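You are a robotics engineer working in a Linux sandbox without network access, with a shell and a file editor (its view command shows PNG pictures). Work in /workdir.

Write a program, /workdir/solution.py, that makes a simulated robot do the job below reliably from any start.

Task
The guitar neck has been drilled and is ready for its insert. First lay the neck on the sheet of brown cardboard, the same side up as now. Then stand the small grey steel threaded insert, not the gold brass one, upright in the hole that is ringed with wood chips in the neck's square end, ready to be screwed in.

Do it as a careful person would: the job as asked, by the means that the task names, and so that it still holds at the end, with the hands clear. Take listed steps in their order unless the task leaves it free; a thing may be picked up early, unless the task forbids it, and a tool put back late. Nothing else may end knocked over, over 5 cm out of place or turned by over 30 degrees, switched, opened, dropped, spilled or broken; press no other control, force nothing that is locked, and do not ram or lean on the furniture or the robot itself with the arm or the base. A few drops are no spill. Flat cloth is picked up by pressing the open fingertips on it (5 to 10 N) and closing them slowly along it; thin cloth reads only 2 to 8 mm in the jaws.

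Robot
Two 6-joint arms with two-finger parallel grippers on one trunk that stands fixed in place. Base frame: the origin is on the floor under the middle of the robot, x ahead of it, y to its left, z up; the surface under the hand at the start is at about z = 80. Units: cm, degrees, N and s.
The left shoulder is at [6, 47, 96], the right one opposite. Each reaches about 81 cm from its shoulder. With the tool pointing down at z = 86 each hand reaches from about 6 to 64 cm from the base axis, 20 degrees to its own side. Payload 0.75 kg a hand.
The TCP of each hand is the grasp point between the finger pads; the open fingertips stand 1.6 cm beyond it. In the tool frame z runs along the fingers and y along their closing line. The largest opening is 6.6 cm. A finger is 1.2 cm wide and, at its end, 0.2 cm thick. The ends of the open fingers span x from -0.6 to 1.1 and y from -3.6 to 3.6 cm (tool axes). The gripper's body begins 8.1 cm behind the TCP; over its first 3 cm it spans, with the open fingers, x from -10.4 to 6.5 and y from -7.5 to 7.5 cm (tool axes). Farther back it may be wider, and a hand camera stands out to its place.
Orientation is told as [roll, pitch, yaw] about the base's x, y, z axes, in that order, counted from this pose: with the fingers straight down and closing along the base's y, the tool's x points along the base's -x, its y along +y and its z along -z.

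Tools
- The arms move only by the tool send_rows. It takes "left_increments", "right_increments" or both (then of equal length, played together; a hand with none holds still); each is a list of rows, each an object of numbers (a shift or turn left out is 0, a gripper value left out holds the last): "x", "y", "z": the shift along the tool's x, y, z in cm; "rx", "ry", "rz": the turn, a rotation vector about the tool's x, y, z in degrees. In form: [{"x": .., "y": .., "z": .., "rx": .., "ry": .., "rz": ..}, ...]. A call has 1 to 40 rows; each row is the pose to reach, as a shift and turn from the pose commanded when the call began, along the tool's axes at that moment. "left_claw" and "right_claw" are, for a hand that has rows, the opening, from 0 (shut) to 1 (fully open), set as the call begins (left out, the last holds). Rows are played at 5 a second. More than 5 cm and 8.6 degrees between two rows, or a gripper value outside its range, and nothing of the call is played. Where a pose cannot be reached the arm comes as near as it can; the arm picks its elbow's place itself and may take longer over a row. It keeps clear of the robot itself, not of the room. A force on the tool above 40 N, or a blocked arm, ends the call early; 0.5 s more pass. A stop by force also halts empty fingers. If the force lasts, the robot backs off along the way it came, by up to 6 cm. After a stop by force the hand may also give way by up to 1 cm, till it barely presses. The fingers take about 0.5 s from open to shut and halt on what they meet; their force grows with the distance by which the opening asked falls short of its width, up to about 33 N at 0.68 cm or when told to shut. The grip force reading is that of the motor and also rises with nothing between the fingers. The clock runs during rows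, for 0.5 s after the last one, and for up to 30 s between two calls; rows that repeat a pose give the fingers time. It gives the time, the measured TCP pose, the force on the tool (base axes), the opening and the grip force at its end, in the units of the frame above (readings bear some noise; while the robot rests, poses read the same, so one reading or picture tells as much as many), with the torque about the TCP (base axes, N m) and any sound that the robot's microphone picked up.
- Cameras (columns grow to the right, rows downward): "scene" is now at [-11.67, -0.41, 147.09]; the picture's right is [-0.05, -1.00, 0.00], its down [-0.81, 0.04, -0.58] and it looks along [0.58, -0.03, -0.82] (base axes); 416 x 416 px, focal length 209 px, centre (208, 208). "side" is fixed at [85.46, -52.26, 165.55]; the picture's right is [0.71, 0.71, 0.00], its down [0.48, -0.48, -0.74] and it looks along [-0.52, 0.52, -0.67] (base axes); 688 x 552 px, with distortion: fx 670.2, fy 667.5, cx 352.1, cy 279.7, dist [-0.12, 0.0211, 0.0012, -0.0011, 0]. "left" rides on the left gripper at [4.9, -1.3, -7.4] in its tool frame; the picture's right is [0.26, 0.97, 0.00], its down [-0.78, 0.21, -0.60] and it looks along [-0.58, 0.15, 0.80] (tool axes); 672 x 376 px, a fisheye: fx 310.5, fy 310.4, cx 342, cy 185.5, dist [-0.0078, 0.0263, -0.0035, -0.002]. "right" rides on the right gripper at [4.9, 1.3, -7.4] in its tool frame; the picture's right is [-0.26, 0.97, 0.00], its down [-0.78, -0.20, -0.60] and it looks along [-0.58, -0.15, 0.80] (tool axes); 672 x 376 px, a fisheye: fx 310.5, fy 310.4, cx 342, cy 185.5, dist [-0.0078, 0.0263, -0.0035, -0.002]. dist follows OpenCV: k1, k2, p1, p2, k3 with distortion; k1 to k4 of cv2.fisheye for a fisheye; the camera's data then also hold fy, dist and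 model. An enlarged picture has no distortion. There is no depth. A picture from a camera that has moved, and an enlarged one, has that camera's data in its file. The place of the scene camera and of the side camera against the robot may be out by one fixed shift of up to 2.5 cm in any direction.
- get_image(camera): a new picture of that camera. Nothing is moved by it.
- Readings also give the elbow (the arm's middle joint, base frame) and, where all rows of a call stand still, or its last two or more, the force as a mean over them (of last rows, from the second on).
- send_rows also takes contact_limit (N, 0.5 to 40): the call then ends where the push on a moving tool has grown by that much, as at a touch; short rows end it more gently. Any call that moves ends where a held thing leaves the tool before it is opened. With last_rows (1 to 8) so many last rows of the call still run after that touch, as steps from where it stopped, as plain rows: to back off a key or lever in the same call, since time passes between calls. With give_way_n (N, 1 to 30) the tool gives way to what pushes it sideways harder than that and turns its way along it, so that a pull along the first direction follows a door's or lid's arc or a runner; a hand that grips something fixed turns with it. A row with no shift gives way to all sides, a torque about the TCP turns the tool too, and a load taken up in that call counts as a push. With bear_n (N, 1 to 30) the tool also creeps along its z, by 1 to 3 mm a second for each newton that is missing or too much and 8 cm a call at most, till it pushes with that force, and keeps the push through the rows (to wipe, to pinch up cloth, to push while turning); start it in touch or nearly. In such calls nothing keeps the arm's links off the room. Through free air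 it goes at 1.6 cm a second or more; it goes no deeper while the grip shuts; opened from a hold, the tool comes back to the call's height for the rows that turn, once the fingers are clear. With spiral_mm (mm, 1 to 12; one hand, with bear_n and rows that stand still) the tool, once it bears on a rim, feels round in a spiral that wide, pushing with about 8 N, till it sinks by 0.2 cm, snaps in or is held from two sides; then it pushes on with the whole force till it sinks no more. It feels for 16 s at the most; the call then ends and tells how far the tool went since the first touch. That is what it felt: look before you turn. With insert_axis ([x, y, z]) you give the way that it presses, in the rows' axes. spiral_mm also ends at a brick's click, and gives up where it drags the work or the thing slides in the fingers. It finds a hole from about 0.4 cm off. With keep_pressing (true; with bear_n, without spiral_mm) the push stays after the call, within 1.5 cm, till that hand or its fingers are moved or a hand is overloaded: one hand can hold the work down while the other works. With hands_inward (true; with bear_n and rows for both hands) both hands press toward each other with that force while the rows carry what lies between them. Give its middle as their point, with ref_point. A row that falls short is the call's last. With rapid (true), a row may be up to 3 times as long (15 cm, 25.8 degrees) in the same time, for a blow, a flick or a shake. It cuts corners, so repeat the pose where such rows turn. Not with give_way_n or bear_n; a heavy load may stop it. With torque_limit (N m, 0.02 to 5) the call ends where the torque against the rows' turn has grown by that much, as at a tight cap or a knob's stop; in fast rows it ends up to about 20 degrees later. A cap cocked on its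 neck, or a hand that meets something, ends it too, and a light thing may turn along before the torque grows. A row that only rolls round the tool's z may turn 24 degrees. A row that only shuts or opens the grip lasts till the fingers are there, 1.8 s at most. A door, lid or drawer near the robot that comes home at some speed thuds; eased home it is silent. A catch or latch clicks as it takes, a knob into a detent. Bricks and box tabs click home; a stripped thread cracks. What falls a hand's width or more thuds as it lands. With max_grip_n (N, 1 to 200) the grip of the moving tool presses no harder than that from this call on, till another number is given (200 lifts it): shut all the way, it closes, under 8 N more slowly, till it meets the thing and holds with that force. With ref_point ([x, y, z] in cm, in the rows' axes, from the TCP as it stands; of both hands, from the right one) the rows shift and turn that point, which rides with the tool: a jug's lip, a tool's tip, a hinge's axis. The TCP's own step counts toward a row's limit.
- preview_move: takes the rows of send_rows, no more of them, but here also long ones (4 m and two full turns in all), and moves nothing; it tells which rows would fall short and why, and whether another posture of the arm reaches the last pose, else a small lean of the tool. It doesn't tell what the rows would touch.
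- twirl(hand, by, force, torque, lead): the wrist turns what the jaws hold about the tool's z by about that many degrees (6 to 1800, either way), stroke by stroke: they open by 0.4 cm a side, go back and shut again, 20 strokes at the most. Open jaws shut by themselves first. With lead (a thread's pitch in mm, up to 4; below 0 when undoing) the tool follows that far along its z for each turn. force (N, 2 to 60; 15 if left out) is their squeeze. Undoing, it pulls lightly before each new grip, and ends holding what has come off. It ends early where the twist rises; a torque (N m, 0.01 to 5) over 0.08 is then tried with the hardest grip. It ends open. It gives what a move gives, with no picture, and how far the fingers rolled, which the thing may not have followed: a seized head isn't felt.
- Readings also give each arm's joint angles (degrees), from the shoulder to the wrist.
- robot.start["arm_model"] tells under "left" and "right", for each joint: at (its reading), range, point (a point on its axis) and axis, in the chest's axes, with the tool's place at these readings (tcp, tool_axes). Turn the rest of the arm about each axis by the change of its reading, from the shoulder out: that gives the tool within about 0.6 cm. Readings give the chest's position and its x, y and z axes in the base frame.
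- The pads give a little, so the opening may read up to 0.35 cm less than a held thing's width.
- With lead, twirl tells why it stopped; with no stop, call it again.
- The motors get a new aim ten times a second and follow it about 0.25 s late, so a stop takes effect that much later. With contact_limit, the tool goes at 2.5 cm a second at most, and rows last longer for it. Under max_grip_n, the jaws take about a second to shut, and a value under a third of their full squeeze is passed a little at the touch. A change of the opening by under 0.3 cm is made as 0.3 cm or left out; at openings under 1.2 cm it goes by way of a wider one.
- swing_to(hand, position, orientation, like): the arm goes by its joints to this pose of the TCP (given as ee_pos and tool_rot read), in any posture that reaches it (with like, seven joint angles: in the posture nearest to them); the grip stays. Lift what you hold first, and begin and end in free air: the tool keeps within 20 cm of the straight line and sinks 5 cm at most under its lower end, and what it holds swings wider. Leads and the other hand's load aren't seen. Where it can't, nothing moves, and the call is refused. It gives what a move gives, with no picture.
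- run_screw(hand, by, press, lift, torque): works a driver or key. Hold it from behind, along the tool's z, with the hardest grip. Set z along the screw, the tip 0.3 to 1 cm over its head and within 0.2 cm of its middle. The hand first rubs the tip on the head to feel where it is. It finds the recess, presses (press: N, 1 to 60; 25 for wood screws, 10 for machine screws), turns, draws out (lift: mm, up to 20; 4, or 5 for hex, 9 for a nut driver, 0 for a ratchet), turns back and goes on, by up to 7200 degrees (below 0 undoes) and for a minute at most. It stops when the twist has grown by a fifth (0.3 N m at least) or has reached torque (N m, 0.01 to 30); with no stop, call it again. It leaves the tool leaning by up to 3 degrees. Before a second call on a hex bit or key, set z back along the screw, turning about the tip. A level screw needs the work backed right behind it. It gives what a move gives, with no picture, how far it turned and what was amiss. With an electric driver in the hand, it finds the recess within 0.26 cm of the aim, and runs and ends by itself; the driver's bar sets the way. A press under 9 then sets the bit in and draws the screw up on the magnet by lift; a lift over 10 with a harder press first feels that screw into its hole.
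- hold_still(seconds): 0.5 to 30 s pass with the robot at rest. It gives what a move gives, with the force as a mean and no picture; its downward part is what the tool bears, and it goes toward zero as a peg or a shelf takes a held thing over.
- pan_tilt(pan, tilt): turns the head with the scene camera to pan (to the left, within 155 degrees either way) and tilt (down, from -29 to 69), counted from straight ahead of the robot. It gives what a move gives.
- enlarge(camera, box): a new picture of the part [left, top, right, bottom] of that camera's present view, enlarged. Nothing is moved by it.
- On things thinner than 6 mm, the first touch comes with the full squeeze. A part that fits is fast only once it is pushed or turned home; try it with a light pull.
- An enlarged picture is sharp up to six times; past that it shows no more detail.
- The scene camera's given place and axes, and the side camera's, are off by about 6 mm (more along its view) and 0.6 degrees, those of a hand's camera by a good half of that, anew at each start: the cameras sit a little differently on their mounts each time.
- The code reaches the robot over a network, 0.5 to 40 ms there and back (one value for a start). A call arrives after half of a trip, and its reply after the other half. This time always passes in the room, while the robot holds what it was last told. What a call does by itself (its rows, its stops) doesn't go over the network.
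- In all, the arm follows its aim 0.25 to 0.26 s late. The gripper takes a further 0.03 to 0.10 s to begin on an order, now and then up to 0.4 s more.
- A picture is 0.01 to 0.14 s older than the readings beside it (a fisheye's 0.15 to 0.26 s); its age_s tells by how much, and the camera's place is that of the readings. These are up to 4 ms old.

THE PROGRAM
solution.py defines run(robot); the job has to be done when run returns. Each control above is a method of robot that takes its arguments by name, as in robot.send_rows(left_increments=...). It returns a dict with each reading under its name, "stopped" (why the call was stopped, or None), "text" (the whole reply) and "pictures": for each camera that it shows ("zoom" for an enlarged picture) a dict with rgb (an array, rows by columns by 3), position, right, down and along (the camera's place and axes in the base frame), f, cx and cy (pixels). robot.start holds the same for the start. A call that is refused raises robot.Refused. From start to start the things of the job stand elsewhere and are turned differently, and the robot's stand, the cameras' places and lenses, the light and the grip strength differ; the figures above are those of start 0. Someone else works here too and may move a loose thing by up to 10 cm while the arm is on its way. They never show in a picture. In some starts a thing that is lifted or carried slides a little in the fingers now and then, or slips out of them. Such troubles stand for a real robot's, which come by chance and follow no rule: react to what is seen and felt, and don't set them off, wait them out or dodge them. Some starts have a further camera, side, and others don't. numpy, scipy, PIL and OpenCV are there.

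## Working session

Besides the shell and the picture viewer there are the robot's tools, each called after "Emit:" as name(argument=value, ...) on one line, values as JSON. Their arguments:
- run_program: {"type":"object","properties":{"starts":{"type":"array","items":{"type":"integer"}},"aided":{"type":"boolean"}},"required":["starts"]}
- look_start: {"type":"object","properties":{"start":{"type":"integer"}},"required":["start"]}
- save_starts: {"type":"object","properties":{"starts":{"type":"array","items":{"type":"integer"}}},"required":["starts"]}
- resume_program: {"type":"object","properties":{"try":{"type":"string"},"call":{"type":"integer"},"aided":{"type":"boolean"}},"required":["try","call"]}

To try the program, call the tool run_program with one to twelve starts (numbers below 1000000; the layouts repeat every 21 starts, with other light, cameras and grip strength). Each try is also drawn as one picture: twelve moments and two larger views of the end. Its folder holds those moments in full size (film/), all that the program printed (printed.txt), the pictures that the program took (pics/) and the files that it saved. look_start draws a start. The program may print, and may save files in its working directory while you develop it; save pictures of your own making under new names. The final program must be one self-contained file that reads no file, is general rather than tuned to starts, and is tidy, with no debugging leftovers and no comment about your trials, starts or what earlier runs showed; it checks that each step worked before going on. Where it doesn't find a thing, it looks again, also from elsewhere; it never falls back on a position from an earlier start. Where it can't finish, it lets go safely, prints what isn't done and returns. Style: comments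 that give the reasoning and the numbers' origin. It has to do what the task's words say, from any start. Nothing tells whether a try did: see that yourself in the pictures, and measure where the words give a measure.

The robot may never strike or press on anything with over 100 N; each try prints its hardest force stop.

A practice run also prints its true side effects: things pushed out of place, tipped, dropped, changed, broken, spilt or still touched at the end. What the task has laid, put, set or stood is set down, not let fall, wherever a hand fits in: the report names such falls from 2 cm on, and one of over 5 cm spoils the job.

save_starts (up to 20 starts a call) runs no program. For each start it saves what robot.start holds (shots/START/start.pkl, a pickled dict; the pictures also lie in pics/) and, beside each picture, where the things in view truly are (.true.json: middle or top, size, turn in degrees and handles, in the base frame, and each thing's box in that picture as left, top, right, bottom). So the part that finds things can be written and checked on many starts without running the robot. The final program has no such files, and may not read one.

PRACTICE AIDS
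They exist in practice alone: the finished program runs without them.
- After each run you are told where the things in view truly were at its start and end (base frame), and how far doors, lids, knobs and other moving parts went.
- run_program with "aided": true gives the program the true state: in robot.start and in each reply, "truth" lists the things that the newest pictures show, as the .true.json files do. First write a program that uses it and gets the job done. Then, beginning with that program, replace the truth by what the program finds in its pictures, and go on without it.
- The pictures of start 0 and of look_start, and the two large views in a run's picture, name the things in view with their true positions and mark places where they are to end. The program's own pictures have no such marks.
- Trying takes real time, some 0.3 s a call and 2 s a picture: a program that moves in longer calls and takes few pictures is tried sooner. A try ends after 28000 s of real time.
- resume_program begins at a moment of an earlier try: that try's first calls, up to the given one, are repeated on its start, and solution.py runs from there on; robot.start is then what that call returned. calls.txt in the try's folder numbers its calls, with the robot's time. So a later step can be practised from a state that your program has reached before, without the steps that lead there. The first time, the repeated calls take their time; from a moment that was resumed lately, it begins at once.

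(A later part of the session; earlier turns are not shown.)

```bash
cd /workdir; ls; ls src dev; cat src/10_geo.py src/20_map.py
```

```text
dev
pics
runs
shots
solution.py
src
start0
v
dev:
a1.py
a2.py
a3.py
a4.py
base.py
e1.py
e2.py
e3.py
e4.py
e5.py
e6.py
e7.py
m1.py
mont.py
reg.py
t1.py
t2.py

src:
10_geo.py
20_map.py
30_reg.py
35_tips.py
40_arm.py
50_neck.py
dbg.py
"""Lay the guitar neck on the cardboard, then stand the steel insert in its hole.

The head camera maps the bench from above. Each hand matches its own pictures to that
map, which takes out what the motor readings and the camera mounts are off by. Both hands
carry the neck; one hand then takes the insert and steers it into the hole by sight.
Units are cm, degrees and N, in the base frame unless a comment says otherwise.
"""
import copy
import itertools
import re

import cv2
import numpy as np
from scipy.optimize import least_squares, minimize
from scipy.spatial.transform import Rotation

# The work, as measured on top-down pictures of it.
BENCH_Z = 80.0
SHEET_Z = 80.4
SHEET_SIZE = np.array([78.0, 34.6])     # the width is taken at the ends of its bowed edge
NECK_HEIGHT = 2.7
# Along the neck, distances count from the hole toward the head: (distance, half width).
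NECK_OUTLINE = np.array([[-5.6, 2.8], [7, 2.65], [41.3, 2.2], [43, 2.3], [45.3, 3.7],
                         [57, 2.9], [58.5, 1.0]])
TUNERS = np.array([[d, side * w] for d, w in ((46.55, 2.15), (50.55, 1.97), (54.55, 1.8))
                   for side in (-1, 1)])
INSERT_RADIUS, INSERT_HEIGHT = 0.6, 1.3
SOCKET_FLATS = 0.6                      # the hexagon in the insert's top, across its flats
HOLE_RADIUS = 0.55

UP = np.array([0.0, 0.0, 1.0])
DOWN = np.diag([-1.0, 1.0, -1.0])       # the tool's axes at orientation [0, 0, 0]


class Trouble(Exception):
    """A step did not work. The caller looks again and has another go."""


# ---------------------------------------------------------------- geometry

def turn(vector):
    return Rotation.from_rotvec(vector, degrees=True).as_matrix()


def rotvec(matrix):
    return Rotation.from_matrix(matrix).as_rotvec(degrees=True)


def nearest_rotation(matrix):
    u, _, vt = np.linalg.svd(matrix)
    return u @ vt


def norm(vector):
    return np.linalg.norm(vector, axis=-1)


def unit(vector):
    vector = np.asarray(vector, float)
    return vector / norm(vector)[..., None]


def heading(vector):
    return np.degrees(np.arctan2(vector[1], vector[0]))


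def at_height(xy, z):
    xy = np.asarray(xy, float)[..., :2]
    return np.concatenate([xy, np.broadcast_to(z, xy.shape[:-1])[..., None]], -1)


def leaning(azimuth, lean):
    """Tool axes with the fingers leaning toward an azimuth and closing level."""
    return turn(azimuth * UP) @ turn([0, -lean, 0]) @ DOWN


class Frame:
    """Where a flat-lying thing is: an origin and the heading of its long axis."""

    def __init__(self, origin, yaw):
        self.origin, self.yaw = np.array(origin[:2], float), float(yaw)
        self.axes = turn(yaw * UP)[:2, :2]

    def world(self, local):
        return self.origin + np.asarray(local, float) @ self.axes.T

    def local(self, points):
        return (np.asarray(points, float)[..., :2] - self.origin) @ self.axes


def inside_sheet(sheet, points):
    """How far points lie inside the sheet's edge (below 0: outside)."""
    return (SHEET_SIZE / 2 - np.abs(sheet.local(points))).min(-1)


def outside_neck(neck, points):
    """How far points lie from the neck's outline (below 0: on the neck)."""
    along, across = np.moveaxis(neck.local(points), -1, 0)
    beyond = np.maximum(NECK_OUTLINE[0, 0] - along, along - NECK_OUTLINE[-1, 0])
    return np.maximum(np.abs(across) - np.interp(along, *NECK_OUTLINE.T), beyond)


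def surface_z(sheet, points):
    return np.where(inside_sheet(sheet, points) > 0, SHEET_Z, BENCH_Z)


class View:
    """A picture with its camera: pinhole, or fisheye for a hand's whole picture."""

    def __init__(self, picture):
        self.rgb = picture["rgb"]
        self.pos = np.array(picture["position"], float)
        self.axes = nearest_rotation(np.array([picture[k] for k in ("right", "down", "along")]).T)
        self.focal = np.array([picture["f"], picture.get("fy", picture["f"])])
        self.centre = np.array([picture["cx"], picture["cy"]])
        self.fisheye = picture["dist"] if picture.get("model") == "fisheye" else None

    def move(self, pivot, shift, rotation):
        self.pos = pivot + shift + rotation @ (self.pos - pivot)
        self.axes = rotation @ self.axes

    def moved(self, pivot, shift, rotation):
        other = copy.copy(self)
        other.move(pivot, shift, rotation)
        return other

    def stretch(self, angle):
        return 1 + sum(k * angle ** (2 * i + 2) for i, k in enumerate(self.fisheye))

    def project(self, points):
        q = (np.asarray(points, float) - self.pos) @ self.axes
        if self.fisheye is None:
            return q[..., :2] / np.maximum(q[..., 2:], 1e-3) * self.focal + self.centre
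        radius = norm(q[..., :2])[..., None] + 1e-9
        angle = np.minimum(np.arctan2(radius, q[..., 2:]), 1.5)   # the lens model folds back later
        return q[..., :2] / radius * angle * self.stretch(angle) * self.focal + self.centre

    def ray(self, pixels):
        xy = (np.asarray(pixels, float) - self.centre) / self.focal
        radius = norm(xy)[..., None] + 1e-9
        angle = np.arctan(radius)
        if self.fisheye is not None:
            for _ in range(8):
                angle = radius / self.stretch(angle)
        return np.concatenate([xy / radius * np.sin(angle), np.cos(angle)], -1) @ self.axes.T

    def on_level(self, pixels, z):
        ray = self.ray(pixels)
        return self.pos + ray * (z - self.pos[2]) / ray[..., 2:]

    def relevel(self, point, z):
        """The place at height z that this camera sees in line with the point."""
        return self.on_level(self.project(point), z)

    def sample(self, points):
        """The colours at a grid of points, and how many pixels each lies inside the border."""
        uv = self.project(points).astype(np.float32)
        inset = np.minimum(uv, np.array(self.rgb.shape[1::-1]) - 1 - uv).min(-1)
        colours = cv2.remap(self.rgb, uv[..., 0], uv[..., 1], cv2.INTER_LINEAR,
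                            borderMode=cv2.BORDER_REPLICATE)
        return colours.astype(np.float32), inset


def grid(low, high, step):
    """The xy of a top-down picture whose rows run along x and columns along y."""
    return np.stack(np.meshgrid(*[np.arange(a, b, step) for a, b in zip(low, high)],
                                indexing="ij"), -1)


def blur(image, sigma):
    return cv2.GaussianBlur(image.astype(np.float32), (0, 0), sigma)


def disc(radius):
    return cv2.getStructuringElement(cv2.MORPH_ELLIPSE, (2 * radius + 1,) * 2)


def brightness(rgb):
    """In logarithms, so that contrasts read the same in any light or shadow."""
    return np.log(rgb[..., :2].mean(-1).astype(np.float32) + 8)


def ratio(rgb, a, b):
    return np.log((rgb[..., a] + np.float32(8)) / (rgb[..., b] + np.float32(8)))


def peak(image):
    return np.unravel_index(np.argmax(image), image.shape)


def peaks(image, spacing, floor):
    """Local maxima over a floor, the highest first."""
    top = cv2.dilate(image, np.ones((spacing, spacing), np.uint8))
    return sorted(map(tuple, np.argwhere((image == top) & (image > floor))), key=lambda i: -image[i])


# ---------------------------------------------------------------- the head camera's map

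class Survey:
    """Enlarged head pictures of the bench, and what is found in them."""

    LOW, HIGH = (10, -76), (92, 82)     # the part of the bench that the arms can work on

    def __init__(self, views):
        self.views, self.eye = views, views[0].pos.copy()
        self.sheet = self.neck = self.steel = None
        self.inserts = []

    def colours(self, points):
        total, weights = 0, 0
        for view in self.views:
            colours, inset = view.sample(points)
            weight = np.clip(inset / 20, 0, 1).astype(np.float32)
            total, weights = total + colours * weight[..., None], weights + weight
        return total / np.maximum(weights, 1e-6)[..., None], weights > 0

    def lower_camera(self, by):
        self.eye[2] -= by
        for view in self.views:
            view.pos = self.eye.copy()

    def relevel(self, xy, z, new_z):
        eye = self.eye
        return eye[:2] + (xy - eye[:2]) * (eye[2] - new_z) / (eye[2] - z)

    def find_sheet(self):
        """The rectangle of the sheet's size that is more like card inside than outside.

        Card is yellower than the bench, and its flutes run across the bench's grain.
        """
        step, best = 0.2, (0, None)
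        rgb, seen = self.colours(at_height(grid(self.LOW, self.HIGH, step / 2), SHEET_Z))
        slope_x, slope_y = (blur(np.abs(g), 3) for g in np.gradient(blur(brightness(rgb), 1.2)))
        card = blur(ratio(rgb, 1, 2), 2) + 0.1 * (slope_y - slope_x) / (slope_y + slope_x + 1e-5)
        layers = np.dstack([card, seen & (blur(ratio(rgb, 0, 2), 2) > 0.3)])[::2, ::2]
        size = layers.shape[1::-1]
        half_x, half_y = np.round(SHEET_SIZE[::-1] / 2 / step).astype(int)
        for yaw in np.arange(-25, 25.1, 0.5):
            warp = cv2.getRotationMatrix2D((size[0] / 2, size[1] / 2), yaw, 1)
            image, valid = cv2.split(cv2.warpAffine(layers.astype(np.float32), warp, size))
            score = 0
            for axis, half, box in ((0, half_x, (2 * half_y, 5)), (1, half_y, (5, 2 * half_x))):
                rise = np.roll(image, -4, axis) - np.roll(image, 4, axis)
                rise *= np.minimum(np.roll(valid, -4, axis), np.roll(valid, 4, axis)) > 0.99
                edge = cv2.blur(np.clip(rise / 0.15, -1, 1), box, borderType=cv2.BORDER_CONSTANT)
                score = score + (np.roll(edge, half, axis) - np.roll(edge, -half, axis)) / 4
            row, col = peak(score)
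            if score[row, col] > best[0]:
                pixel = cv2.invertAffineTransform(warp) @ [col, row, 1]
                best = (score[row, col], Frame(self.LOW + step * pixel[::-1], 90 - yaw))
        if best[0] < 0.45:                  # 1 would be a full step along all four sides
            raise Trouble("the cardboard sheet is not to be seen")
        self.sheet = best[1]

    def find_neck(self):
        """The red-brown chips, with six dark tuner holes at the neck's length from them."""
        step, top, best = 0.1, BENCH_Z + NECK_HEIGHT, (0, None, None)
        xy = grid(self.LOW, self.HIGH, step)
        rgb, seen = self.colours(at_height(xy, top))
        rgb[~seen] = np.median(rgb[seen], 0)
        light, red = brightness(rgb), ratio(rgb, 0, 1)
        dots = blur(light, 7) - blur(light, 2.5)            # tuned to holes 1 cm wide
        chips = blur(red, 12) - blur(red, 40)               # tuned to a patch 5 cm wide

        def value(image, points):
            index = np.round((points - xy[0, 0]) / step).astype(int)
            index = np.clip(index, 0, np.array(image.shape[:2]) - 1)
            return image[index[..., 0], index[..., 1]]

        def middle(point):
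            """The centre of darkness of the hole near a point."""
            for reach in (0.7, 0.6, 0.6):
                near = point + grid((-1, -1), (1.01, 1.01), step)
                weight = np.maximum(value(dots, near) - 0.1, 1e-6) * (norm(near - point) < reach)
                point = (value(xy, near) * weight[..., None]).sum((0, 1)) / weight.sum()
            return point

        # The camera's height may be 3 cm out, which is 5 % of scale.
        yaws, scales = np.arange(0, 360, 0.2), np.arange(0.94, 1.06, 0.004)
        pattern = np.array([Frame((0, 0), yaw).world(TUNERS) for yaw in yaws])
        pattern = pattern[:, None] * scales[:, None, None]
        for patch in peaks(chips, 51, 0.08)[:8]:
            near = xy[patch] + grid((-1.2, -1.2), (1.21, 1.21), step)
            hole = near[peak(value(dots - blur(red, 3), near))]
            # The two weakest of the six are left out: they may be hidden.
            score = np.sort(value(dots, hole + pattern), -1)[..., 2]
            if score.max() > best[0]:
                best = (score.max(), hole, hole + pattern[peak(score)])
        if best[0] < 0.25:
            raise Trouble("the neck is not to be seen")
        shown = value(dots, best[2]) > 0.6 * best[0]
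        found = np.array([middle(p) for p in [best[1], *best[2][shown]]]) @ [1, 1j]
        model = np.vstack([[0, 0], TUNERS[shown]]) @ [1, 1j]
        gain, origin = np.polyfit(model, found, 1)
        self.neck = Frame((origin.real, origin.imag), np.angle(gain, deg=True))
        return abs(gain)

    def find_inserts(self):
        """Small spots on plain ground: steel is far less yellow than card or wood, brass more."""
        step = 0.1
        xy = grid(self.LOW, self.HIGH, step)
        rgb, seen = self.colours(at_height(xy, SHEET_Z + INSERT_HEIGHT / 2))
        light, yellow = blur(brightness(rgb), 1), blur(ratio(rgb, 1, 2), 1)
        search = seen & (inside_sheet(self.sheet, xy) > -10) & (outside_neck(self.neck, xy) > 0.5)
        self.inserts, self.steel, best = [], None, 0
        for row, col in peaks(np.abs(blur(yellow, 4) - blur(yellow, 14)) * search, 25, 0.07):
            near = np.s_[max(row - 25, 0):row + 26, max(col - 25, 0):col + 26]
            away = norm(xy[near] - xy[row, col])
            ring = (away > 1.6) & (away < 2.4) & search[near]
            if ring.sum() < 200:
                continue
            tint = yellow[near] - np.median(yellow[near][ring])
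            shade = light[near] - np.median(light[near][ring])
            body = (np.hypot(tint, shade / 2) > 0.2) & (away < 1.6)
            hue, plain = np.median(tint[away < 0.6]), np.mean(np.abs(tint[ring]) < 0.12)
            # Seen at a slant, an insert covers about 2.5 cm2 and shows its dark socket.
            if 1.3 < body.sum() * step ** 2 < 3.8 and shade[body].min() < -0.3 and plain > 0.7:
                place = xy[near][body].mean(0)
                on_sheet = inside_sheet(self.sheet, place) > 0
                if on_sheet or (hue < -0.2 and plain > 0.95):
                    self.inserts.append(place)
                    if hue < -0.2 and on_sheet - hue > best:
                        self.steel, best = place, on_sheet - hue
```

```bash
cd /workdir; cat src/30_reg.py src/35_tips.py
```

```text
# ---------------------------------------------------------------- a hand's picture on the map

def bare_ground(rgb):
    """Wood or card, as against the black arms, the grey floor and coloured tools."""
    red = rgb[..., 0]
    lit = red > 0.4 * np.percentile(red, 90)
    return lit & (red > 1.25 * rgb[..., 2]) & (red > 0.96 * rgb[..., 1])


def pattern(rgb, mask, sigma):
    """The grain of one size in brightness and in hue, evened out in contrast; 0 off the mask."""
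    mask = cv2.erode(mask.astype(np.uint8), np.ones((3, 3), np.uint8)).astype(np.float32)

    def smooth(image, width):
        return blur(image * mask, width) / (blur(mask, width) + 1e-4)

    layers = []
    for image in (brightness(rgb), ratio(rgb, 1, 2)):
        grain = smooth(image, sigma) - smooth(image, 3.5 * sigma)
        layers.append(grain * mask / np.sqrt(smooth(grain ** 2, 6 * sigma) + 0.008 ** 2))
    return np.dstack(layers), mask > 0


class Patch:
    """The part of the map that a hand's camera sees, at one coarseness."""

    def __init__(self, survey, view, step, margin):
        height = view.pos[2] - BENCH_Z
        reach = 2.2 * height                    # farther out the view is too flat to match
        xy = grid(view.pos[:2] - reach - margin, view.pos[:2] + reach + margin, 1.0)
        rows, cols = np.nonzero((view.sample(at_height(xy, BENCH_Z))[1] > 0)
                                & (norm(xy - view.pos[:2]) < reach))
        xy = grid(xy[rows.min(), cols.min()] - margin, xy[rows.max(), cols.max()] + margin, step)
        self.step, self.reach = step, reach
        self.points = at_height(xy, surface_z(survey.sheet, xy))
        rgb, seen = survey.colours(self.points)
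        # Standing things look different from the two cameras, and hide what is behind them.
        flat = np.minimum(outside_neck(survey.neck, xy), outside_neck(
            survey.neck, survey.relevel(xy, BENCH_Z, BENCH_Z + NECK_HEIGHT))) > 0.5
        self.flat = flat & seen
        self.map, self.mask = pattern(rgb, self.flat & bare_ground(rgb), 1.0)

    def seen_by(self, view):
        rgb, inset = view.sample(self.points)
        near = norm(self.points[..., :2] - view.pos[:2]) < self.reach
        usable = near & (inset > 2)
        ground = np.zeros_like(usable)
        ground[usable] = bare_ground(rgb[usable])
        return rgb, ground

    def refine(self, view, rounds):
        """Gauss-Newton on the camera's six freedoms. Returns the view and the correlation."""
        score = 0.0
        for _ in range(rounds):
            rgb, ground = self.seen_by(view)
            image, mask = pattern(rgb, ground & self.flat, 1.0)
            mask = cv2.erode((mask & self.mask).astype(np.uint8), np.ones((3, 3), np.uint8)) > 0
            if mask.sum() * self.step ** 2 < 40:
                return view, 0.0
            slope = np.stack(np.gradient((image + self.map) / 2, self.step, axis=(0, 1)), -1)[mask]
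            a, b = image[mask], self.map[mask]
            score = (a * b).sum() / np.sqrt((a * a).sum() * (b * b).sum())
            # A ray's end that sinks by dz also slides along the ground by dz * (x, y) / z.
            arm = (self.points[mask] - view.pos)[:, None]
            sink = -(slope * arm[..., :2]).sum(-1, keepdims=True) / arm[..., 2:]
            by_shift = np.concatenate([slope, sink], -1)
            jacobian = np.concatenate([by_shift, np.radians(np.cross(arm, by_shift))], -1)
            weight = 1 / (1 + (a - b) ** 2)
            jacobian, weighted = jacobian.reshape(-1, 6), (jacobian * weight[..., None]).reshape(-1, 6)
            change = np.linalg.solve(weighted.T @ jacobian + np.eye(6), weighted.T @ (a - b).ravel())
            change *= 1.6                       # noise in the slopes makes the plain step short
            view = view.moved(view.pos, change[:3], turn(change[3:]))
            if np.abs(change).max() < 0.1 * self.step:
                break
        return view, score


def match_to_map(survey, view, pivot, tilts, margin):
    """Where the camera truly is on the map: tries turns about the pivot and shifts, then refines."""
    coarse, pad = Patch(survey, view, 0.35, margin + 2), int(margin / 0.35)
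    guesses = []
    for tilt in itertools.product(tilts, repeat=3):
        tried = view.moved(pivot, 0, turn(tilt))
        image, mask = pattern(*coarse.seen_by(tried), 1.0)
        fit = cv2.matchTemplate(coarse.map, image[pad:-pad, pad:-pad], cv2.TM_CCORR)
        shift = at_height((np.array(peak(fit)) - pad) * coarse.step, 0.0)
        guesses.append((fit.max() / np.sqrt(mask.sum() + 1), tried.moved(pivot, shift, np.eye(3))))
    guesses.sort(key=lambda guess: -guess[0])
    results = [coarse.refine(guess, 12) for _, guess in guesses[:6]]
    view, score = max(results, key=lambda result: result[1])
    for step in (0.18, 0.09):
        if score > 0.2:
            view, score = Patch(survey, view, step, 1).refine(view, 10)
    return view, score


# ---------------------------------------------------------------- outlines in a hand's picture

class Edges:
    """Rates how well outlines in space lie on the dark-to-light steps of a picture."""

    def __init__(self, view, image, sigma, contrast):
        rows, cols = np.gradient(blur(image, sigma))
        self.view, self.slope = view, np.dstack([cols, rows]) * np.float32(2.5 * sigma / contrast)

    def steps(self, outlines):
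        """For each piece of lines that run anticlockwise round something dark: -1 to 1."""
        uv = self.view.project(outlines)
        middle = ((uv[..., 1:, :] + uv[..., :-1, :]) / 2).astype(np.float32)
        along = unit(np.diff(uv, axis=-2))
        flat = middle.reshape(-1, *middle.shape[-2:])
        slope = cv2.remap(self.slope, flat, None, cv2.INTER_LINEAR).reshape(middle.shape)
        return np.tanh(slope[..., 1] * along[..., 0] - slope[..., 0] * along[..., 1])

    def rate(self, outlines):
        return self.steps(outlines).mean(-1)


def divided(corners, pieces):
    """A line through corners with so many pieces to each side."""
    at = np.linspace(0, len(corners) - 1, (len(corners) - 1) * pieces + 1)
    return np.stack([np.interp(at, range(len(corners)), c) for c in np.transpose(corners)], -1)


def ring(radius, sides, start=0.0):
    angles = np.radians(start + np.linspace(0, 360, sides + 1))
    return radius * np.stack([np.cos(angles), np.sin(angles), 0 * angles], -1)


def climb(rate, start, scales):
    """The nearest best fit, and its rating."""
    simplex = np.vstack([np.zeros(len(start)), np.eye(len(start))])
    fit = minimize(lambda x: -rate(start + x * scales), simplex[0], method="Nelder-Mead",
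                   options=dict(initial_simplex=simplex, xatol=0.02, fatol=1e-4))
    return start + fit.x * scales, -fit.fun


def sight_axes(view, point):
    """Across, across, and along the line of sight to a point, as rows."""
    along = unit(point - view.pos)
    across = unit(np.cross(view.axes[:, 1], along))
    return np.array([across, np.cross(along, across), along])


def shifts_across(view, point, reach, step):
    return grid((-reach, -reach), (reach + 1e-6,) * 2, step).reshape(-1, 2) @ sight_axes(view, point)[:2]


def find_socket(view, guess, reach, upright=True):
    """The insert's top, by its dark hexagon: centre, axis, and how well it fits.

    The hexagon's known size gives its distance, and its foreshortening gives the tilt.
    """
    sight, image = sight_axes(view, guess), brightness(view.rgb)
    scale = view.focal[0] / norm(guess - view.pos)          # pixels to the cm
    rough, fine = Edges(view, image, 0.03 * scale, 0.3), Edges(view, image, 1.2, 0.6)
    hexagon = divided(ring(SOCKET_FLATS / np.sqrt(3), 6), 10)
    shifts = shifts_across(view, guess, reach, 0.03)
    ratings = rough.rate(guess + shifts[:, None] + ring(0.53 * SOCKET_FLATS, 18)).astype(np.float32)
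    side, best = int(round(len(shifts) ** 0.5)), (None, -1)

    def outline(x):
        return guess + x[:3] @ sight + hexagon @ (turn([x[4], x[5], 0]) @ turn(x[3] * UP)).T

    for row, col in peaks(ratings.reshape(side, side), 7, -1)[:3]:
        tries = [np.r_[sight @ shifts[row * side + col], angle, 0, 0] for angle in range(0, 60, 6)]
        x = max(tries, key=lambda x: rough.rate(outline(x)))
        scales = np.array([0.02, 0.02, 0.4, 4, 3, 3])
        for edges in (rough, Edges(view, image, 0.012 * scale, 0.4), fine):
            x, rating = climb(lambda x: edges.rate(outline(x)), x, scales)
            scales = scales / 2
        if rating > best[1]:
            best = (x, rating)
    x = best[0]
    return guess + x[:3] @ sight, turn([x[4], x[5], 0]) @ UP, best[1]


def find_hole(view, guess, reach):
    """The middle of the hole's mouth, by its rim. Only bare wood is bright in blue, not chips."""
    sight, scale = sight_axes(view, guess), view.focal[0] / norm(guess - view.pos)
    blue, rim = np.log(view.rgb[..., 2] + np.float32(25)), ring(HOLE_RADIUS, 72)
    rough = Edges(view, blue, 0.03 * scale, 0.4)
    shifts = shifts_across(view, guess, reach, 0.03)
    x = sight @ shifts[np.argmax(rough.rate(guess + shifts[:, None] + rim[::2]))]
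    scales = np.array([0.02, 0.02, 0.3])
    for edges in (rough, Edges(view, blue, 0.012 * scale, 0.5), Edges(view, blue, 1.2, 0.6)):
        x, rating = climb(lambda x: edges.rate(guess + x @ sight + rim), x, scales)
        scales = scales / 2
    return guess + x @ sight, rating
```

```bash
cd /workdir; cat src/40_arm.py src/50_neck.py src/dbg.py dev/m1.py
```

```text
# ---------------------------------------------------------------- the arms

TIP = np.array([0.4, 0.0, 1.7])         # middle of the fingertips' end, in tool axes
# One fingertip's outline as its camera sees it, with y counted from the pad's face.
TIP_OUTLINE = np.array([[-0.32, 0, 0.7], [-0.1, 0, 1.7], [0.92, 0, 1.7], [0.95, 0.11, 1.7], [1.29, 0.81, 0]])
FULL_OPENING = 6.6
WRIST_TO_TCP = 20.0
# Shoulder to wrist is 60.6 at full stretch; past about 58 the joints' friction reads as a crash.
EASY_SPAN, MAX_SPAN = 54.0, 58.0
JOINTS = [0, 1, 3, 4, 5, 6]             # of the seven readings; the third is a dummy


class Hand:
    """One arm, moved in the map's frame by the place of its fingertips and the tool's axes."""

    def __init__(self, rig, name, side):
        self.rig, self.name, self.side = rig, name, side
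        start = rig.robot.start
        model, chest = start["arm_model"][name], np.array(start["chest position"])
        self.zero = np.array(model["at"])[JOINTS]
        self.pivots = np.array(model["point"])[JOINTS] + chest
        self.spindles = unit(np.array(model["axis"])[JOINTS])
        self.home = np.array(model["tcp"]) + chest, nearest_rotation(np.array(model["tool_axes"]).T)
        self.shoulder = self.pivots[1]
        self.aim = self.reading()                   # the pose that the robot was last told
        self.way = np.ones(6)                       # the way each joint last turned
        self.trim = np.zeros((2, 6))                # learnt lag, for either way
        # From readings to the map: a turn about the TCP, and a shift. And the camera's seat.
        self.twist, self.offset, self.seat = np.eye(3), np.zeros(3), None

    # -- readings

    def read(self, key):
        return self.rig.reply[f"{self.name}_{key}"]

    def reading(self):
        rotation = Rotation.from_euler("xyz", self.read("tool_rot"), degrees=True)
        return np.array(self.read("ee_pos")), rotation.as_matrix() @ DOWN

    def pose(self):
        tcp, axes = self.reading()
        axes = self.twist @ axes
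        return tcp + self.offset + axes @ TIP, axes

    def tip(self):
        return self.pose()[0]

    def as_read(self, tip, axes):
        return tip - axes @ TIP - self.offset, self.twist.T @ axes

    def joints(self):
        return self.inverse(*self.reading(), np.array(self.read("joint angles"))[JOINTS])

    # -- kinematics

    def forward(self, angles):
        """The TCP, the tool's axes and the Jacobian at these joint angles."""
        rotation, shift, spindles, pivots = np.eye(3), np.zeros(3), [], []
        for spindle, pivot, angle in zip(self.spindles, self.pivots, angles - self.zero):
            spindles.append(rotation @ spindle)
            pivots.append(rotation @ pivot + shift)
            own = turn(spindle * angle)
            shift, rotation = shift + rotation @ (pivot - own @ pivot), rotation @ own
        tcp = rotation @ self.home[0] + shift
        jacobian = np.hstack([np.radians(np.cross(spindles, tcp - pivots)), spindles]).T
        return tcp, rotation @ self.home[1], jacobian

    def inverse(self, tcp, axes, angles):
        for _ in range(60):
            now, now_axes, jacobian = self.forward(angles)
            miss = np.r_[tcp - now, rotvec(axes @ now_axes.T)]
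            if np.abs(miss).max() < 1e-3:
                break
            step = np.linalg.solve(jacobian.T @ jacobian + 1e-5 * np.eye(6), jacobian.T @ miss)
            angles = angles + step * min(1, 15 / np.abs(step).max())
        return angles

    def wrist(self, tip, axes):
        return tip - axes @ (TIP + [0, 0, WRIST_TO_TCP]) - self.offset

    def span(self, tip, axes):
        return norm(self.wrist(tip, axes) - self.shoulder)

    def lag(self, angles):
        """How far each joint rests from its command, from the readings after slow moves.

        Friction holds a joint back whichever way it went, and the arm's weight adds to
        that where shoulder and elbow have been lifting.
        """
        tcp, axes, _ = self.forward(angles)
        lever = norm((tcp - WRIST_TO_TCP * axes[:, 2] - self.shoulder)[:2])
        rising = np.array([-0.17, 0.25, -0.02, -0.15, -0.12, -0.1])
        falling = np.array([0.19, 0.85 + 0.033 * lever, 0.75, 0.15, 0.3, 0.2])
        return np.where(self.way > 0, rising + self.trim[0], falling + self.trim[1])

    def aims_for(self, path):
        """The poses to command so that the soft arm follows a path of (tip, axes)."""
        angles = self.joints()
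        stuck, self.turned, aims = angles, np.zeros(6, bool), []
        for tip, axes in path:
            angles = self.inverse(*self.as_read(tip, axes), angles)
            # Smaller turns than these aren't worth reversing a joint through its friction.
            turning = np.abs(angles - stuck) > [0.03, 0.08, 0.12, 0.08, 0.08, 0.1]
            self.way = np.where(turning, np.sign(angles - stuck), self.way)
            stuck, self.turned = np.where(turning, angles, stuck), self.turned | turning
            aims.append(self.forward(angles - self.lag(angles))[:2])
        self.goal = angles
        return aims

    def learn(self):
        miss = 0.8 * np.clip(self.joints() - self.goal, -1, 1) * self.turned
        self.trim += miss * [self.way > 0, self.way < 0]

    # -- moves

    def move(self, tip, axes=None, step=2.5, **options):
        self.rig.move({self: (tip, self.axes if axes is None else axes)}, step, **options)

    def settle(self, tip, axes=None, within=0.1, **options):
        self.rig.settle({self: (tip, self.axes if axes is None else axes)}, within, **options)

    def grip(self, opening, force=200):
        self.rig.grip({self: opening}, force)

    def rise(self, height):
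        """Straight up, and back along the fingers as far as a stretched arm needs."""
        tip, axes = self.pose()
        if tip[2] < height - 0.5:
            tip = at_height(tip, height)
            spare = min(MAX_SPAN - 0.5 - self.span(tip, axes), 0)
            self.move(tip + spare * unit(at_height(tip - self.shoulder, 0.0)), axes, step=1.5)

    def park(self):
        """Up and to the side, out of the head camera's view of the work."""
        self.rise(BENCH_Z + 14)
        place = np.array([27.0, 48.0 * self.side, 110.0])
        if norm(self.aim[0] - place) > 0.01:
            before = self.joints()
            self.rig.call("swing_to", hand=self.name, position=place.tolist(), orientation=[0, 0, 0])
            self.aim, self.axes, self.way = (place, DOWN), DOWN, np.sign(self.joints() - before)
            self.trim[:] = 0

    # -- the hand's camera

    def corrected(self, picture):
        view, (tcp, axes) = View(picture), self.reading()
        view.pos += axes @ self.seat
        return view.moved(tcp, self.offset, self.twist)

    def look(self):
        self.rig.call("hold_still", seconds=0.5)    # a fisheye picture is up to 0.26 s old
        return self.rig.picture(self.name)

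    def find_seat(self, picture):
        """Shift the camera in the tool's frame till it sees both fingertips where they are."""
        view, (tcp, axes) = View(picture), self.reading()
        edges = Edges(view, brightness(view.rgb), 1.0, 0.8)
        outline = divided(TIP_OUTLINE + [0, self.read("opening") / 2, 0], 8)
        fingers = np.array([outline[::-1], outline * [1, -1, 1]])

        def rate(seats):
            return edges.rate(tcp + (fingers - seats[..., None, None, :]) @ axes.T).min(-1)

        # A mount is off by some 0.3 cm; 1 cm covers it.
        layers = [at_height(grid((-1, -1), (1, 1), 0.04).reshape(-1, 2), z) for z in np.arange(-1.2, 1.21, 0.1)]
        seat = max((seats[np.argmax(rate(seats))] for seats in layers), key=rate)
        seat, rating = climb(rate, seat, np.array([0.02, 0.02, 0.05]))
        log(self.name, 'seat', seat, round(float(rating), 2))
        if rating < 0.5:
            raise Trouble(f"the {self.name} camera does not show its fingertips clearly")
        self.seat = seat

    def locate(self, survey, picture=None, wide=False):
        """Match a picture to the map and correct the hand's pose by it. Returns the view."""
        view = self.corrected(picture or self.look())
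        tcp = self.reading()[0] + self.offset
        # At first the hand may be 6 degrees out and the map 3 cm; later only what posture adds.
        tilts, margin = ((-5, -2.5, 0, 2.5, 5), 5.5) if wide else ((-2, 0, 2), 2.0)
        true, score = match_to_map(survey, view, tcp, tilts, margin)
        twist = true.axes @ view.axes.T
        shift = true.pos - tcp - twist @ (view.pos - tcp)
        log(self.name, 'locate', round(float(score), 2), rotvec(twist), shift)
        if score < 0.42 or norm(shift) > margin + 1 or norm(rotvec(twist)) > 2.5 * max(tilts) + 1:
            raise Trouble(f"the {self.name} hand's picture does not match the map")
        self.twist, self.offset = twist @ self.twist, self.offset + shift
        return true


def between(a, b, part):
    """The pose that lies this part of the way from pose a to pose b."""
    return a[0] + part * (b[0] - a[0]), turn(part * rotvec(b[1] @ a[1].T)) @ a[1]


def steps_between(a, b, length, angle):
    return int(max(norm(b[0] - a[0]) / length, norm(rotvec(b[1] @ a[1].T)) / angle)) + 1


class Rig:
    """The robot: its latest readings, its two hands and its head camera."""

    def __init__(self, robot):
        self.robot, self.reply = robot, robot.start
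        self.left, self.right = self.hands = Hand(self, "left", 1), Hand(self, "right", -1)
        self.head_drop = None                       # how much lower the head is than it reads

    def call(self, control, **arguments):
        try:
            reply = getattr(self.robot, control)(**arguments)
        except self.robot.Refused as refusal:
            raise Trouble(f"{control} was refused: {refusal}") from None
        if "left_ee_pos" in reply:
            self.reply = reply
        return reply

    def picture(self, camera):
        return keep(self, camera, self.call("get_image", camera=camera)["pictures"][camera])

    def enlarge(self, camera, view, point, radius):
        """A close picture of what lies within a radius of a point."""
        size = np.array(view.rgb.shape[1::-1])
        half = min(int(radius * view.focal[0] / norm(point - view.pos)), size.min() // 2 - 1)
        middle = np.clip(np.round(view.project(point)), half, size - half)
        box = [int(edge) for edge in np.r_[middle - half, middle + half]]
        return keep(self, camera + '_zoom', self.call("enlarge", camera=camera, box=box)["pictures"]["zoom"])

    def follow(self, paths, learn=False):
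        """Play paths of equal length, one for each moving hand."""
        aims = {hand: [hand.aim] + hand.aims_for(path) for hand, path in paths.items()}
        poses = {hand: [] for hand in paths}
        for legs in zip(*[zip(line, line[1:]) for line in aims.values()]):
            count = max(steps_between(*leg, 4.8, 8.3) for leg in legs)      # a row's limits
            for hand, leg in zip(paths, legs):
                poses[hand] += [between(*leg, (i + 1) / count) for i in range(count)]
        for hand, path in paths.items():
            hand.axes = path[-1][1]
        while any(poses.values()):
            self.play({hand: line[:39] + line[:39][-1:] for hand, line in poses.items()})
            poses = {hand: line[39:] for hand, line in poses.items()}
        for hand in paths if learn else ():
            hand.learn()
        for hand, path in paths.items():
            log('  ', hand.name, 'at', hand.tip(), 'miss', hand.tip() - path[-1][0], rotvec(hand.pose()[1] @ hand.axes.T), 'F', hand.read('wrist_force'), hand.read('opening'))

    def play(self, poses, **options):
        for hand, line in poses.items():
            tcp, axes = hand.aim
            rows = [np.r_[(p - tcp) @ axes, rotvec(axes.T @ a)].tolist() for p, a in line]
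            options[f"{hand.name}_increments"] = [dict(zip(("x", "y", "z", "rx", "ry", "rz"), row))
                                                  for row in rows]
        stopped = self.call("send_rows", **options)["stopped"]
        for hand, line in poses.items():
            hand.aim = line[-1]
        if stopped:
            log('STOP', self.reply['text'][:600])
            for hand in poses:
                angles = hand.joints()
                hand.aim = hand.reading() if "measured" in self.reply["text"] else hand.forward(angles - hand.lag(angles))[:2]
            raise Trouble(f"a move was cut short: {stopped}")

    def move(self, goals, step=2.5, learn=False):
        """Straight lines from where the hands are, at so many cm a row."""
        legs = {hand: (hand.pose(), (np.array(tip, float), axes)) for hand, (tip, axes) in goals.items()}
        count = max(steps_between(*leg, step, 5) for leg in legs.values())
        self.follow({hand: [between(*leg, (i + 1) / count) for i in range(count)]
                     for hand, leg in legs.items()}, learn)

    def settle(self, goals, within, step=2.5):
        """Move in free air, and correct what is left over."""
        for _ in range(4):
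            self.move(goals, step, learn=True)
            goals = {hand: goal for hand, goal in goals.items()
                     if norm((hand.tip() - goal[0]) * [1, 1, 0.5]) > within}
            if not goals:
                break

    def grip(self, openings, force=200):
        claws = {f"{hand.name}_claw": opening / FULL_OPENING for hand, opening in openings.items()}
        self.play({hand: [hand.aim] * 8 for hand in openings}, max_grip_n=force, **claws)
        log('grip', [(hand.name, hand.read('opening'), hand.read('grasp_force'), hand.tip()) for hand in openings])

    def head_view(self, picture):
        view = View(picture)
        view.pos[2] -= self.head_drop or 0
        return view

    def survey(self, pan=0, tilt=50):
        """Clear the hands away and map the bench with the head camera."""
        for hand in self.hands:
            hand.park()
        self.call("pan_tilt", pan=pan, tilt=tilt)
        self.call("hold_still", seconds=0.5)
        self.overview = self.head_view(self.picture("scene"))
        tiles = [(31, y) for y in (-58, -29, 0, 29, 58)] + [(61, y) for y in (-33, 2, 37)]
        survey = Survey([self.head_view(self.enlarge("scene", self.overview, at_height(tile, BENCH_Z), 20))
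                         for tile in tiles])
        scale = survey.find_neck()
        if self.head_drop is None:
            # The neck's known length tells how high the camera really is.
            self.head_drop = (survey.eye[2] - BENCH_Z - NECK_HEIGHT) * (1 - 1 / scale)
            survey.lower_camera(self.head_drop)
            survey.find_neck()
        survey.find_sheet()
        survey.find_inserts()
        log('survey neck', survey.neck.origin, survey.neck.yaw, 'sheet', survey.sheet.origin, survey.sheet.yaw, 'steel', survey.steel, survey.inserts, scale)
        return survey


# ---------------------------------------------------------------- step 1: the neck

# The hands hold the square heel behind the hole, and the shaft just short of the nut.
HEEL_GRIP, HEAD_GRIP = -3.0, 38.5
NECK_MIDDLE = NECK_OUTLINE[[0, -1], 0].mean()
NECK_RIM = np.vstack([NECK_OUTLINE, NECK_OUTLINE * [1, -1]])
LEANS = np.arange(10, 39, 2)            # leaning more, the camera's mount would touch the head


def neck_holds(rig, neck):
    """For each hand: where along the neck it grips, and which way it leans (to the middle)."""
    heel, head = rig.hands if neck.axes[1, 0] < 0 else rig.hands[::-1]
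    return {heel: (HEEL_GRIP, 0), head: (HEAD_GRIP, 180)}


def hold_pose(neck, hold, lean, z):
    return at_height(neck.world([hold[0], 0]), z), leaning(neck.yaw + hold[1], lean)


def plan_carry(rig, survey):
    """The best place for the neck on the sheet, and the lean of each hand for the carry."""
    sheet, neck, holds = survey.sheet, survey.neck, neck_holds(rig, survey.neck)
    square = neck.yaw + (sheet.yaw - neck.yaw + 90) % 180 - 90
    middles = sheet.world(grid((-7, -14), (7.1, 14.1), (0.5)).reshape(-1, 2))
    best = (np.inf, None, None)

    def over(value, limit):
        return np.maximum(value - limit, 0)

    for skew in np.arange(-12, 12.1, 2):
        # The frame at the origin stands for all places; the others' points shift instead.
        turned = Frame((0, 0), square + skew)
        holes = middles - turned.world([NECK_MIDDLE, 0])
        margin = inside_sheet(sheet, holes[:, None] + turned.world(NECK_RIM)).min(-1)
        cost = 2 * over(2, margin) + 0.05 * norm(middles - sheet.origin) + 0.03 * abs(skew)
        cost[margin < 0.5] = np.inf
        for insert in survey.inserts:
            # The steel one needs room for the fingers round it.
            gap = outside_neck(turned, insert - holes)
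            cost += 3 * over(3.2 if insert is survey.steel else 2.6, gap) + 100 * (gap < 1.8)
        leans = {}
        for hand, hold in holds.items():
            costs = []
            for lean in LEANS:
                tip, axes = hold_pose(turned, hold, lean, SHEET_Z + 3)
                tips = tip + at_height(holes, 0.0)
                span = np.maximum(hand.span(tips, axes), hand.span(*hold_pose(neck, hold, lean, BENCH_Z + 7)))
                # Only the room over the sheet is seen to be free; tools stand beyond its ends.
                outboard = np.abs(sheet.local(hand.wrist(tips, axes))[:, 0])
                costs.append(0.3 * over(span, EASY_SPAN) ** 2 + 20 * over(span, MAX_SPAN) + 0.03 * lean
                             + (0.7 * over(outboard, 25) if hand.side < 0 else 0))
            cost += np.min(costs, 0)
            leans[hand] = LEANS[np.argmin(costs, 0)]
            if hold[0] == HEEL_GRIP:                # this hand will also have to reach the hole
                cost += over(norm(holes - hand.shoulder[:2]), 62)
        i = np.argmin(cost)
        if cost[i] < best[0]:
            best = (cost[i], Frame(holes[i], turned.yaw), {hand: leans[hand][i] for hand in holds})
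    log('plan', best[0], best[1].origin, best[1].yaw, list(best[2].values()))
    if best[0] > 90:
        raise Trouble("there is no free place on the sheet that both hands reach")
    return best[1:]


def calibrate(hand, survey):
    """Over the near corner of the sheet: a light ground for the fingertips, edges for the map."""
    hand.grip(FULL_OPENING)
    for outward, inside, height in ((20, 2, 14), (15, 4, 17), (18, -1, 11)):
        spots = survey.sheet.world([[outward * hand.side, way * (SHEET_SIZE[1] / 2 - inside)] for way in (-1, 1)])
        spot = spots[np.argmin(spots[:, 0])]
        toward = heading(spot - hand.shoulder[:2])
        try:
            hand.move(at_height(spot, SHEET_Z + height), leaning(toward, 0), step=4)
            picture = hand.look()
            hand.find_seat(picture)
            hand.locate(survey, picture, wide=True)
            return
        except Trouble as trouble:
            log(trouble)
            hand.seat = None
    raise Trouble(f"the {hand.name} hand can't find itself on the map")


def lay_neck(rig, survey):
    neck, holds = survey.neck, neck_holds(rig, survey.neck)
    place, leans = plan_carry(rig, survey)

    def poses(frame, height):
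        return {hand: hold_pose(frame, hold, leans[hand], BENCH_Z + height) for hand, hold in holds.items()}

    rig.grip(dict.fromkeys(holds, FULL_OPENING))
    rig.move(poses(neck, 10), step=4)
    for hand in holds:
        hand.locate(survey)
    rig.settle(poses(neck, 4.2), within=0.12)
    depth = 0.6
    rig.move(poses(neck, depth), step=0.5)
    if any(hand.tip()[2] > BENCH_Z + depth + 0.8 for hand in holds):
        raise Trouble("a finger came down on the neck")
    for hand in holds: rig.picture(hand.name)
    rig.grip(dict.fromkeys(holds, 0))
    lift = 3.0
    rig.settle(poses(neck, depth + lift), within=0.4, step=0.5)
    for hand in holds: rig.picture(hand.name)
    count = int(norm(place.origin - neck.origin) / 1.2) + 4
    parts = (1 - np.cos(np.linspace(0, np.pi, count + 1)[1:])) / 2
    line = [poses(Frame(neck.origin + part * (place.origin - neck.origin), neck.yaw + part * (place.yaw - neck.yaw)), depth + lift) for part in parts]
    rig.follow({hand: [p[hand] for p in line] for hand in holds})
    for hand in holds: rig.picture(hand.name)
    rig.move(poses(place, depth + 0.4 - 0.5), step=0.3)
    rig.grip(dict.fromkeys(holds, FULL_OPENING))
    rig.move(poses(place, 5), step=0.7)


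import pickle
np.set_printoptions(precision=2, suppress=True, linewidth=200)
LOG = []
def log(*a): print(*a)
def keep(rig, tag, picture):
    LOG.append(dict(tag=tag, pic=picture, r={k: v for k, v in rig.reply.items() if k not in ('pictures', 'text')},
                    cal={h.name: (h.twist.copy(), h.offset.copy(), h.seat) for h in rig.hands}))
    return picture
def save(): pickle.dump(LOG, open('log.pkl', 'wb'))
def tell(rig, tag):
    if 'truth' in rig.reply:
        T = rig.robot.get_image(camera='scene')['truth']
        print('TRUTH', tag, [(t['name'].split()[0], t.get('centre', t.get('top')), t.get('yaw'), t.get('tilt')) for t in T if t['name'].split()[0] in ('guitar', 'steel', 'brass', 'neck')])
def run(robot):
    rig = Rig(robot)
    try:
        survey = rig.survey()
        for hand in rig.hands: calibrate(hand, survey)
        lay_neck(rig, survey)
        survey = rig.survey(); tell(rig,'end')
    finally: save()
```

```bash
cd /workdir; sed -i 's/if rating < 0.5:/if rating < 0.42:/' src/40_arm.py; cat > mk.sh <<'E'
#!/bin/bash
cat src/[1-6]*.py src/dbg.py ${1:-dev/m1.py} > solution.py; python3 -m py_compile solution.py
E
chmod +x mk.sh; ./mk.sh; cat shots/3/pics/*scene*.true.json | head -c 2500; ls shots/3 shots/3/pics
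```

```text
{"time_s": 0.0, "things": [{"name": "guitar neck", "centre": [31.5, -18.4, 81.3], "size": [64.1, 7.4, 2.7], "yaw": -90.0, "tilt": 0, "foot_top_z": [80.0, 82.7], "box": [169, 196, 313, 221]}, {"name": "cardboard sheet", "centre": [55.5, 5.5, 80.2], "size": [78.0, 35.0, 0.4], "yaw": 90.0, "tilt": 0, "foot_top_z": [80.0, 80.4], "box": [102, 152, 268, 206]}, {"name": "steel threaded insert", "centre": [46.5, -3.5, 81.0], "size": [1.2, 1.2, 1.3], "yaw": 90.0, "tilt": 0, "foot_top_z": [80.4, 81.7]}, {"name": "neck heel hole", "top": [31.5, 8.0, 80.9], "size": [1.1, 1.1], "yaw": -90.0}, {"name": "brass threaded insert", "centre": [46.5, 6.5, 81.0], "size": [1.2, 1.2, 1.3], "yaw": 90.0, "tilt": 0, "foot_top_z": [80.4, 81.7]}, {"name": "right bench drawer", "centre": [42.2, -13.0, 67.8], "handles": [[18.9, -13.0, 69.6]], "moves": "slides", "axis": [-1.0, 0.0, 0.0], "now": 0.0, "shut_open": [0.0, 34.0]}]}shots/3:
pics
start.pkl

shots/3/pics:
000_left.json
000_left.png
000_left.true.json
000_right.json
000_right.png
000_right.true.json
000_scene.json
000_scene.png
000_scene.true.json
000_side.json
000_side.png
000_side.true.json
```

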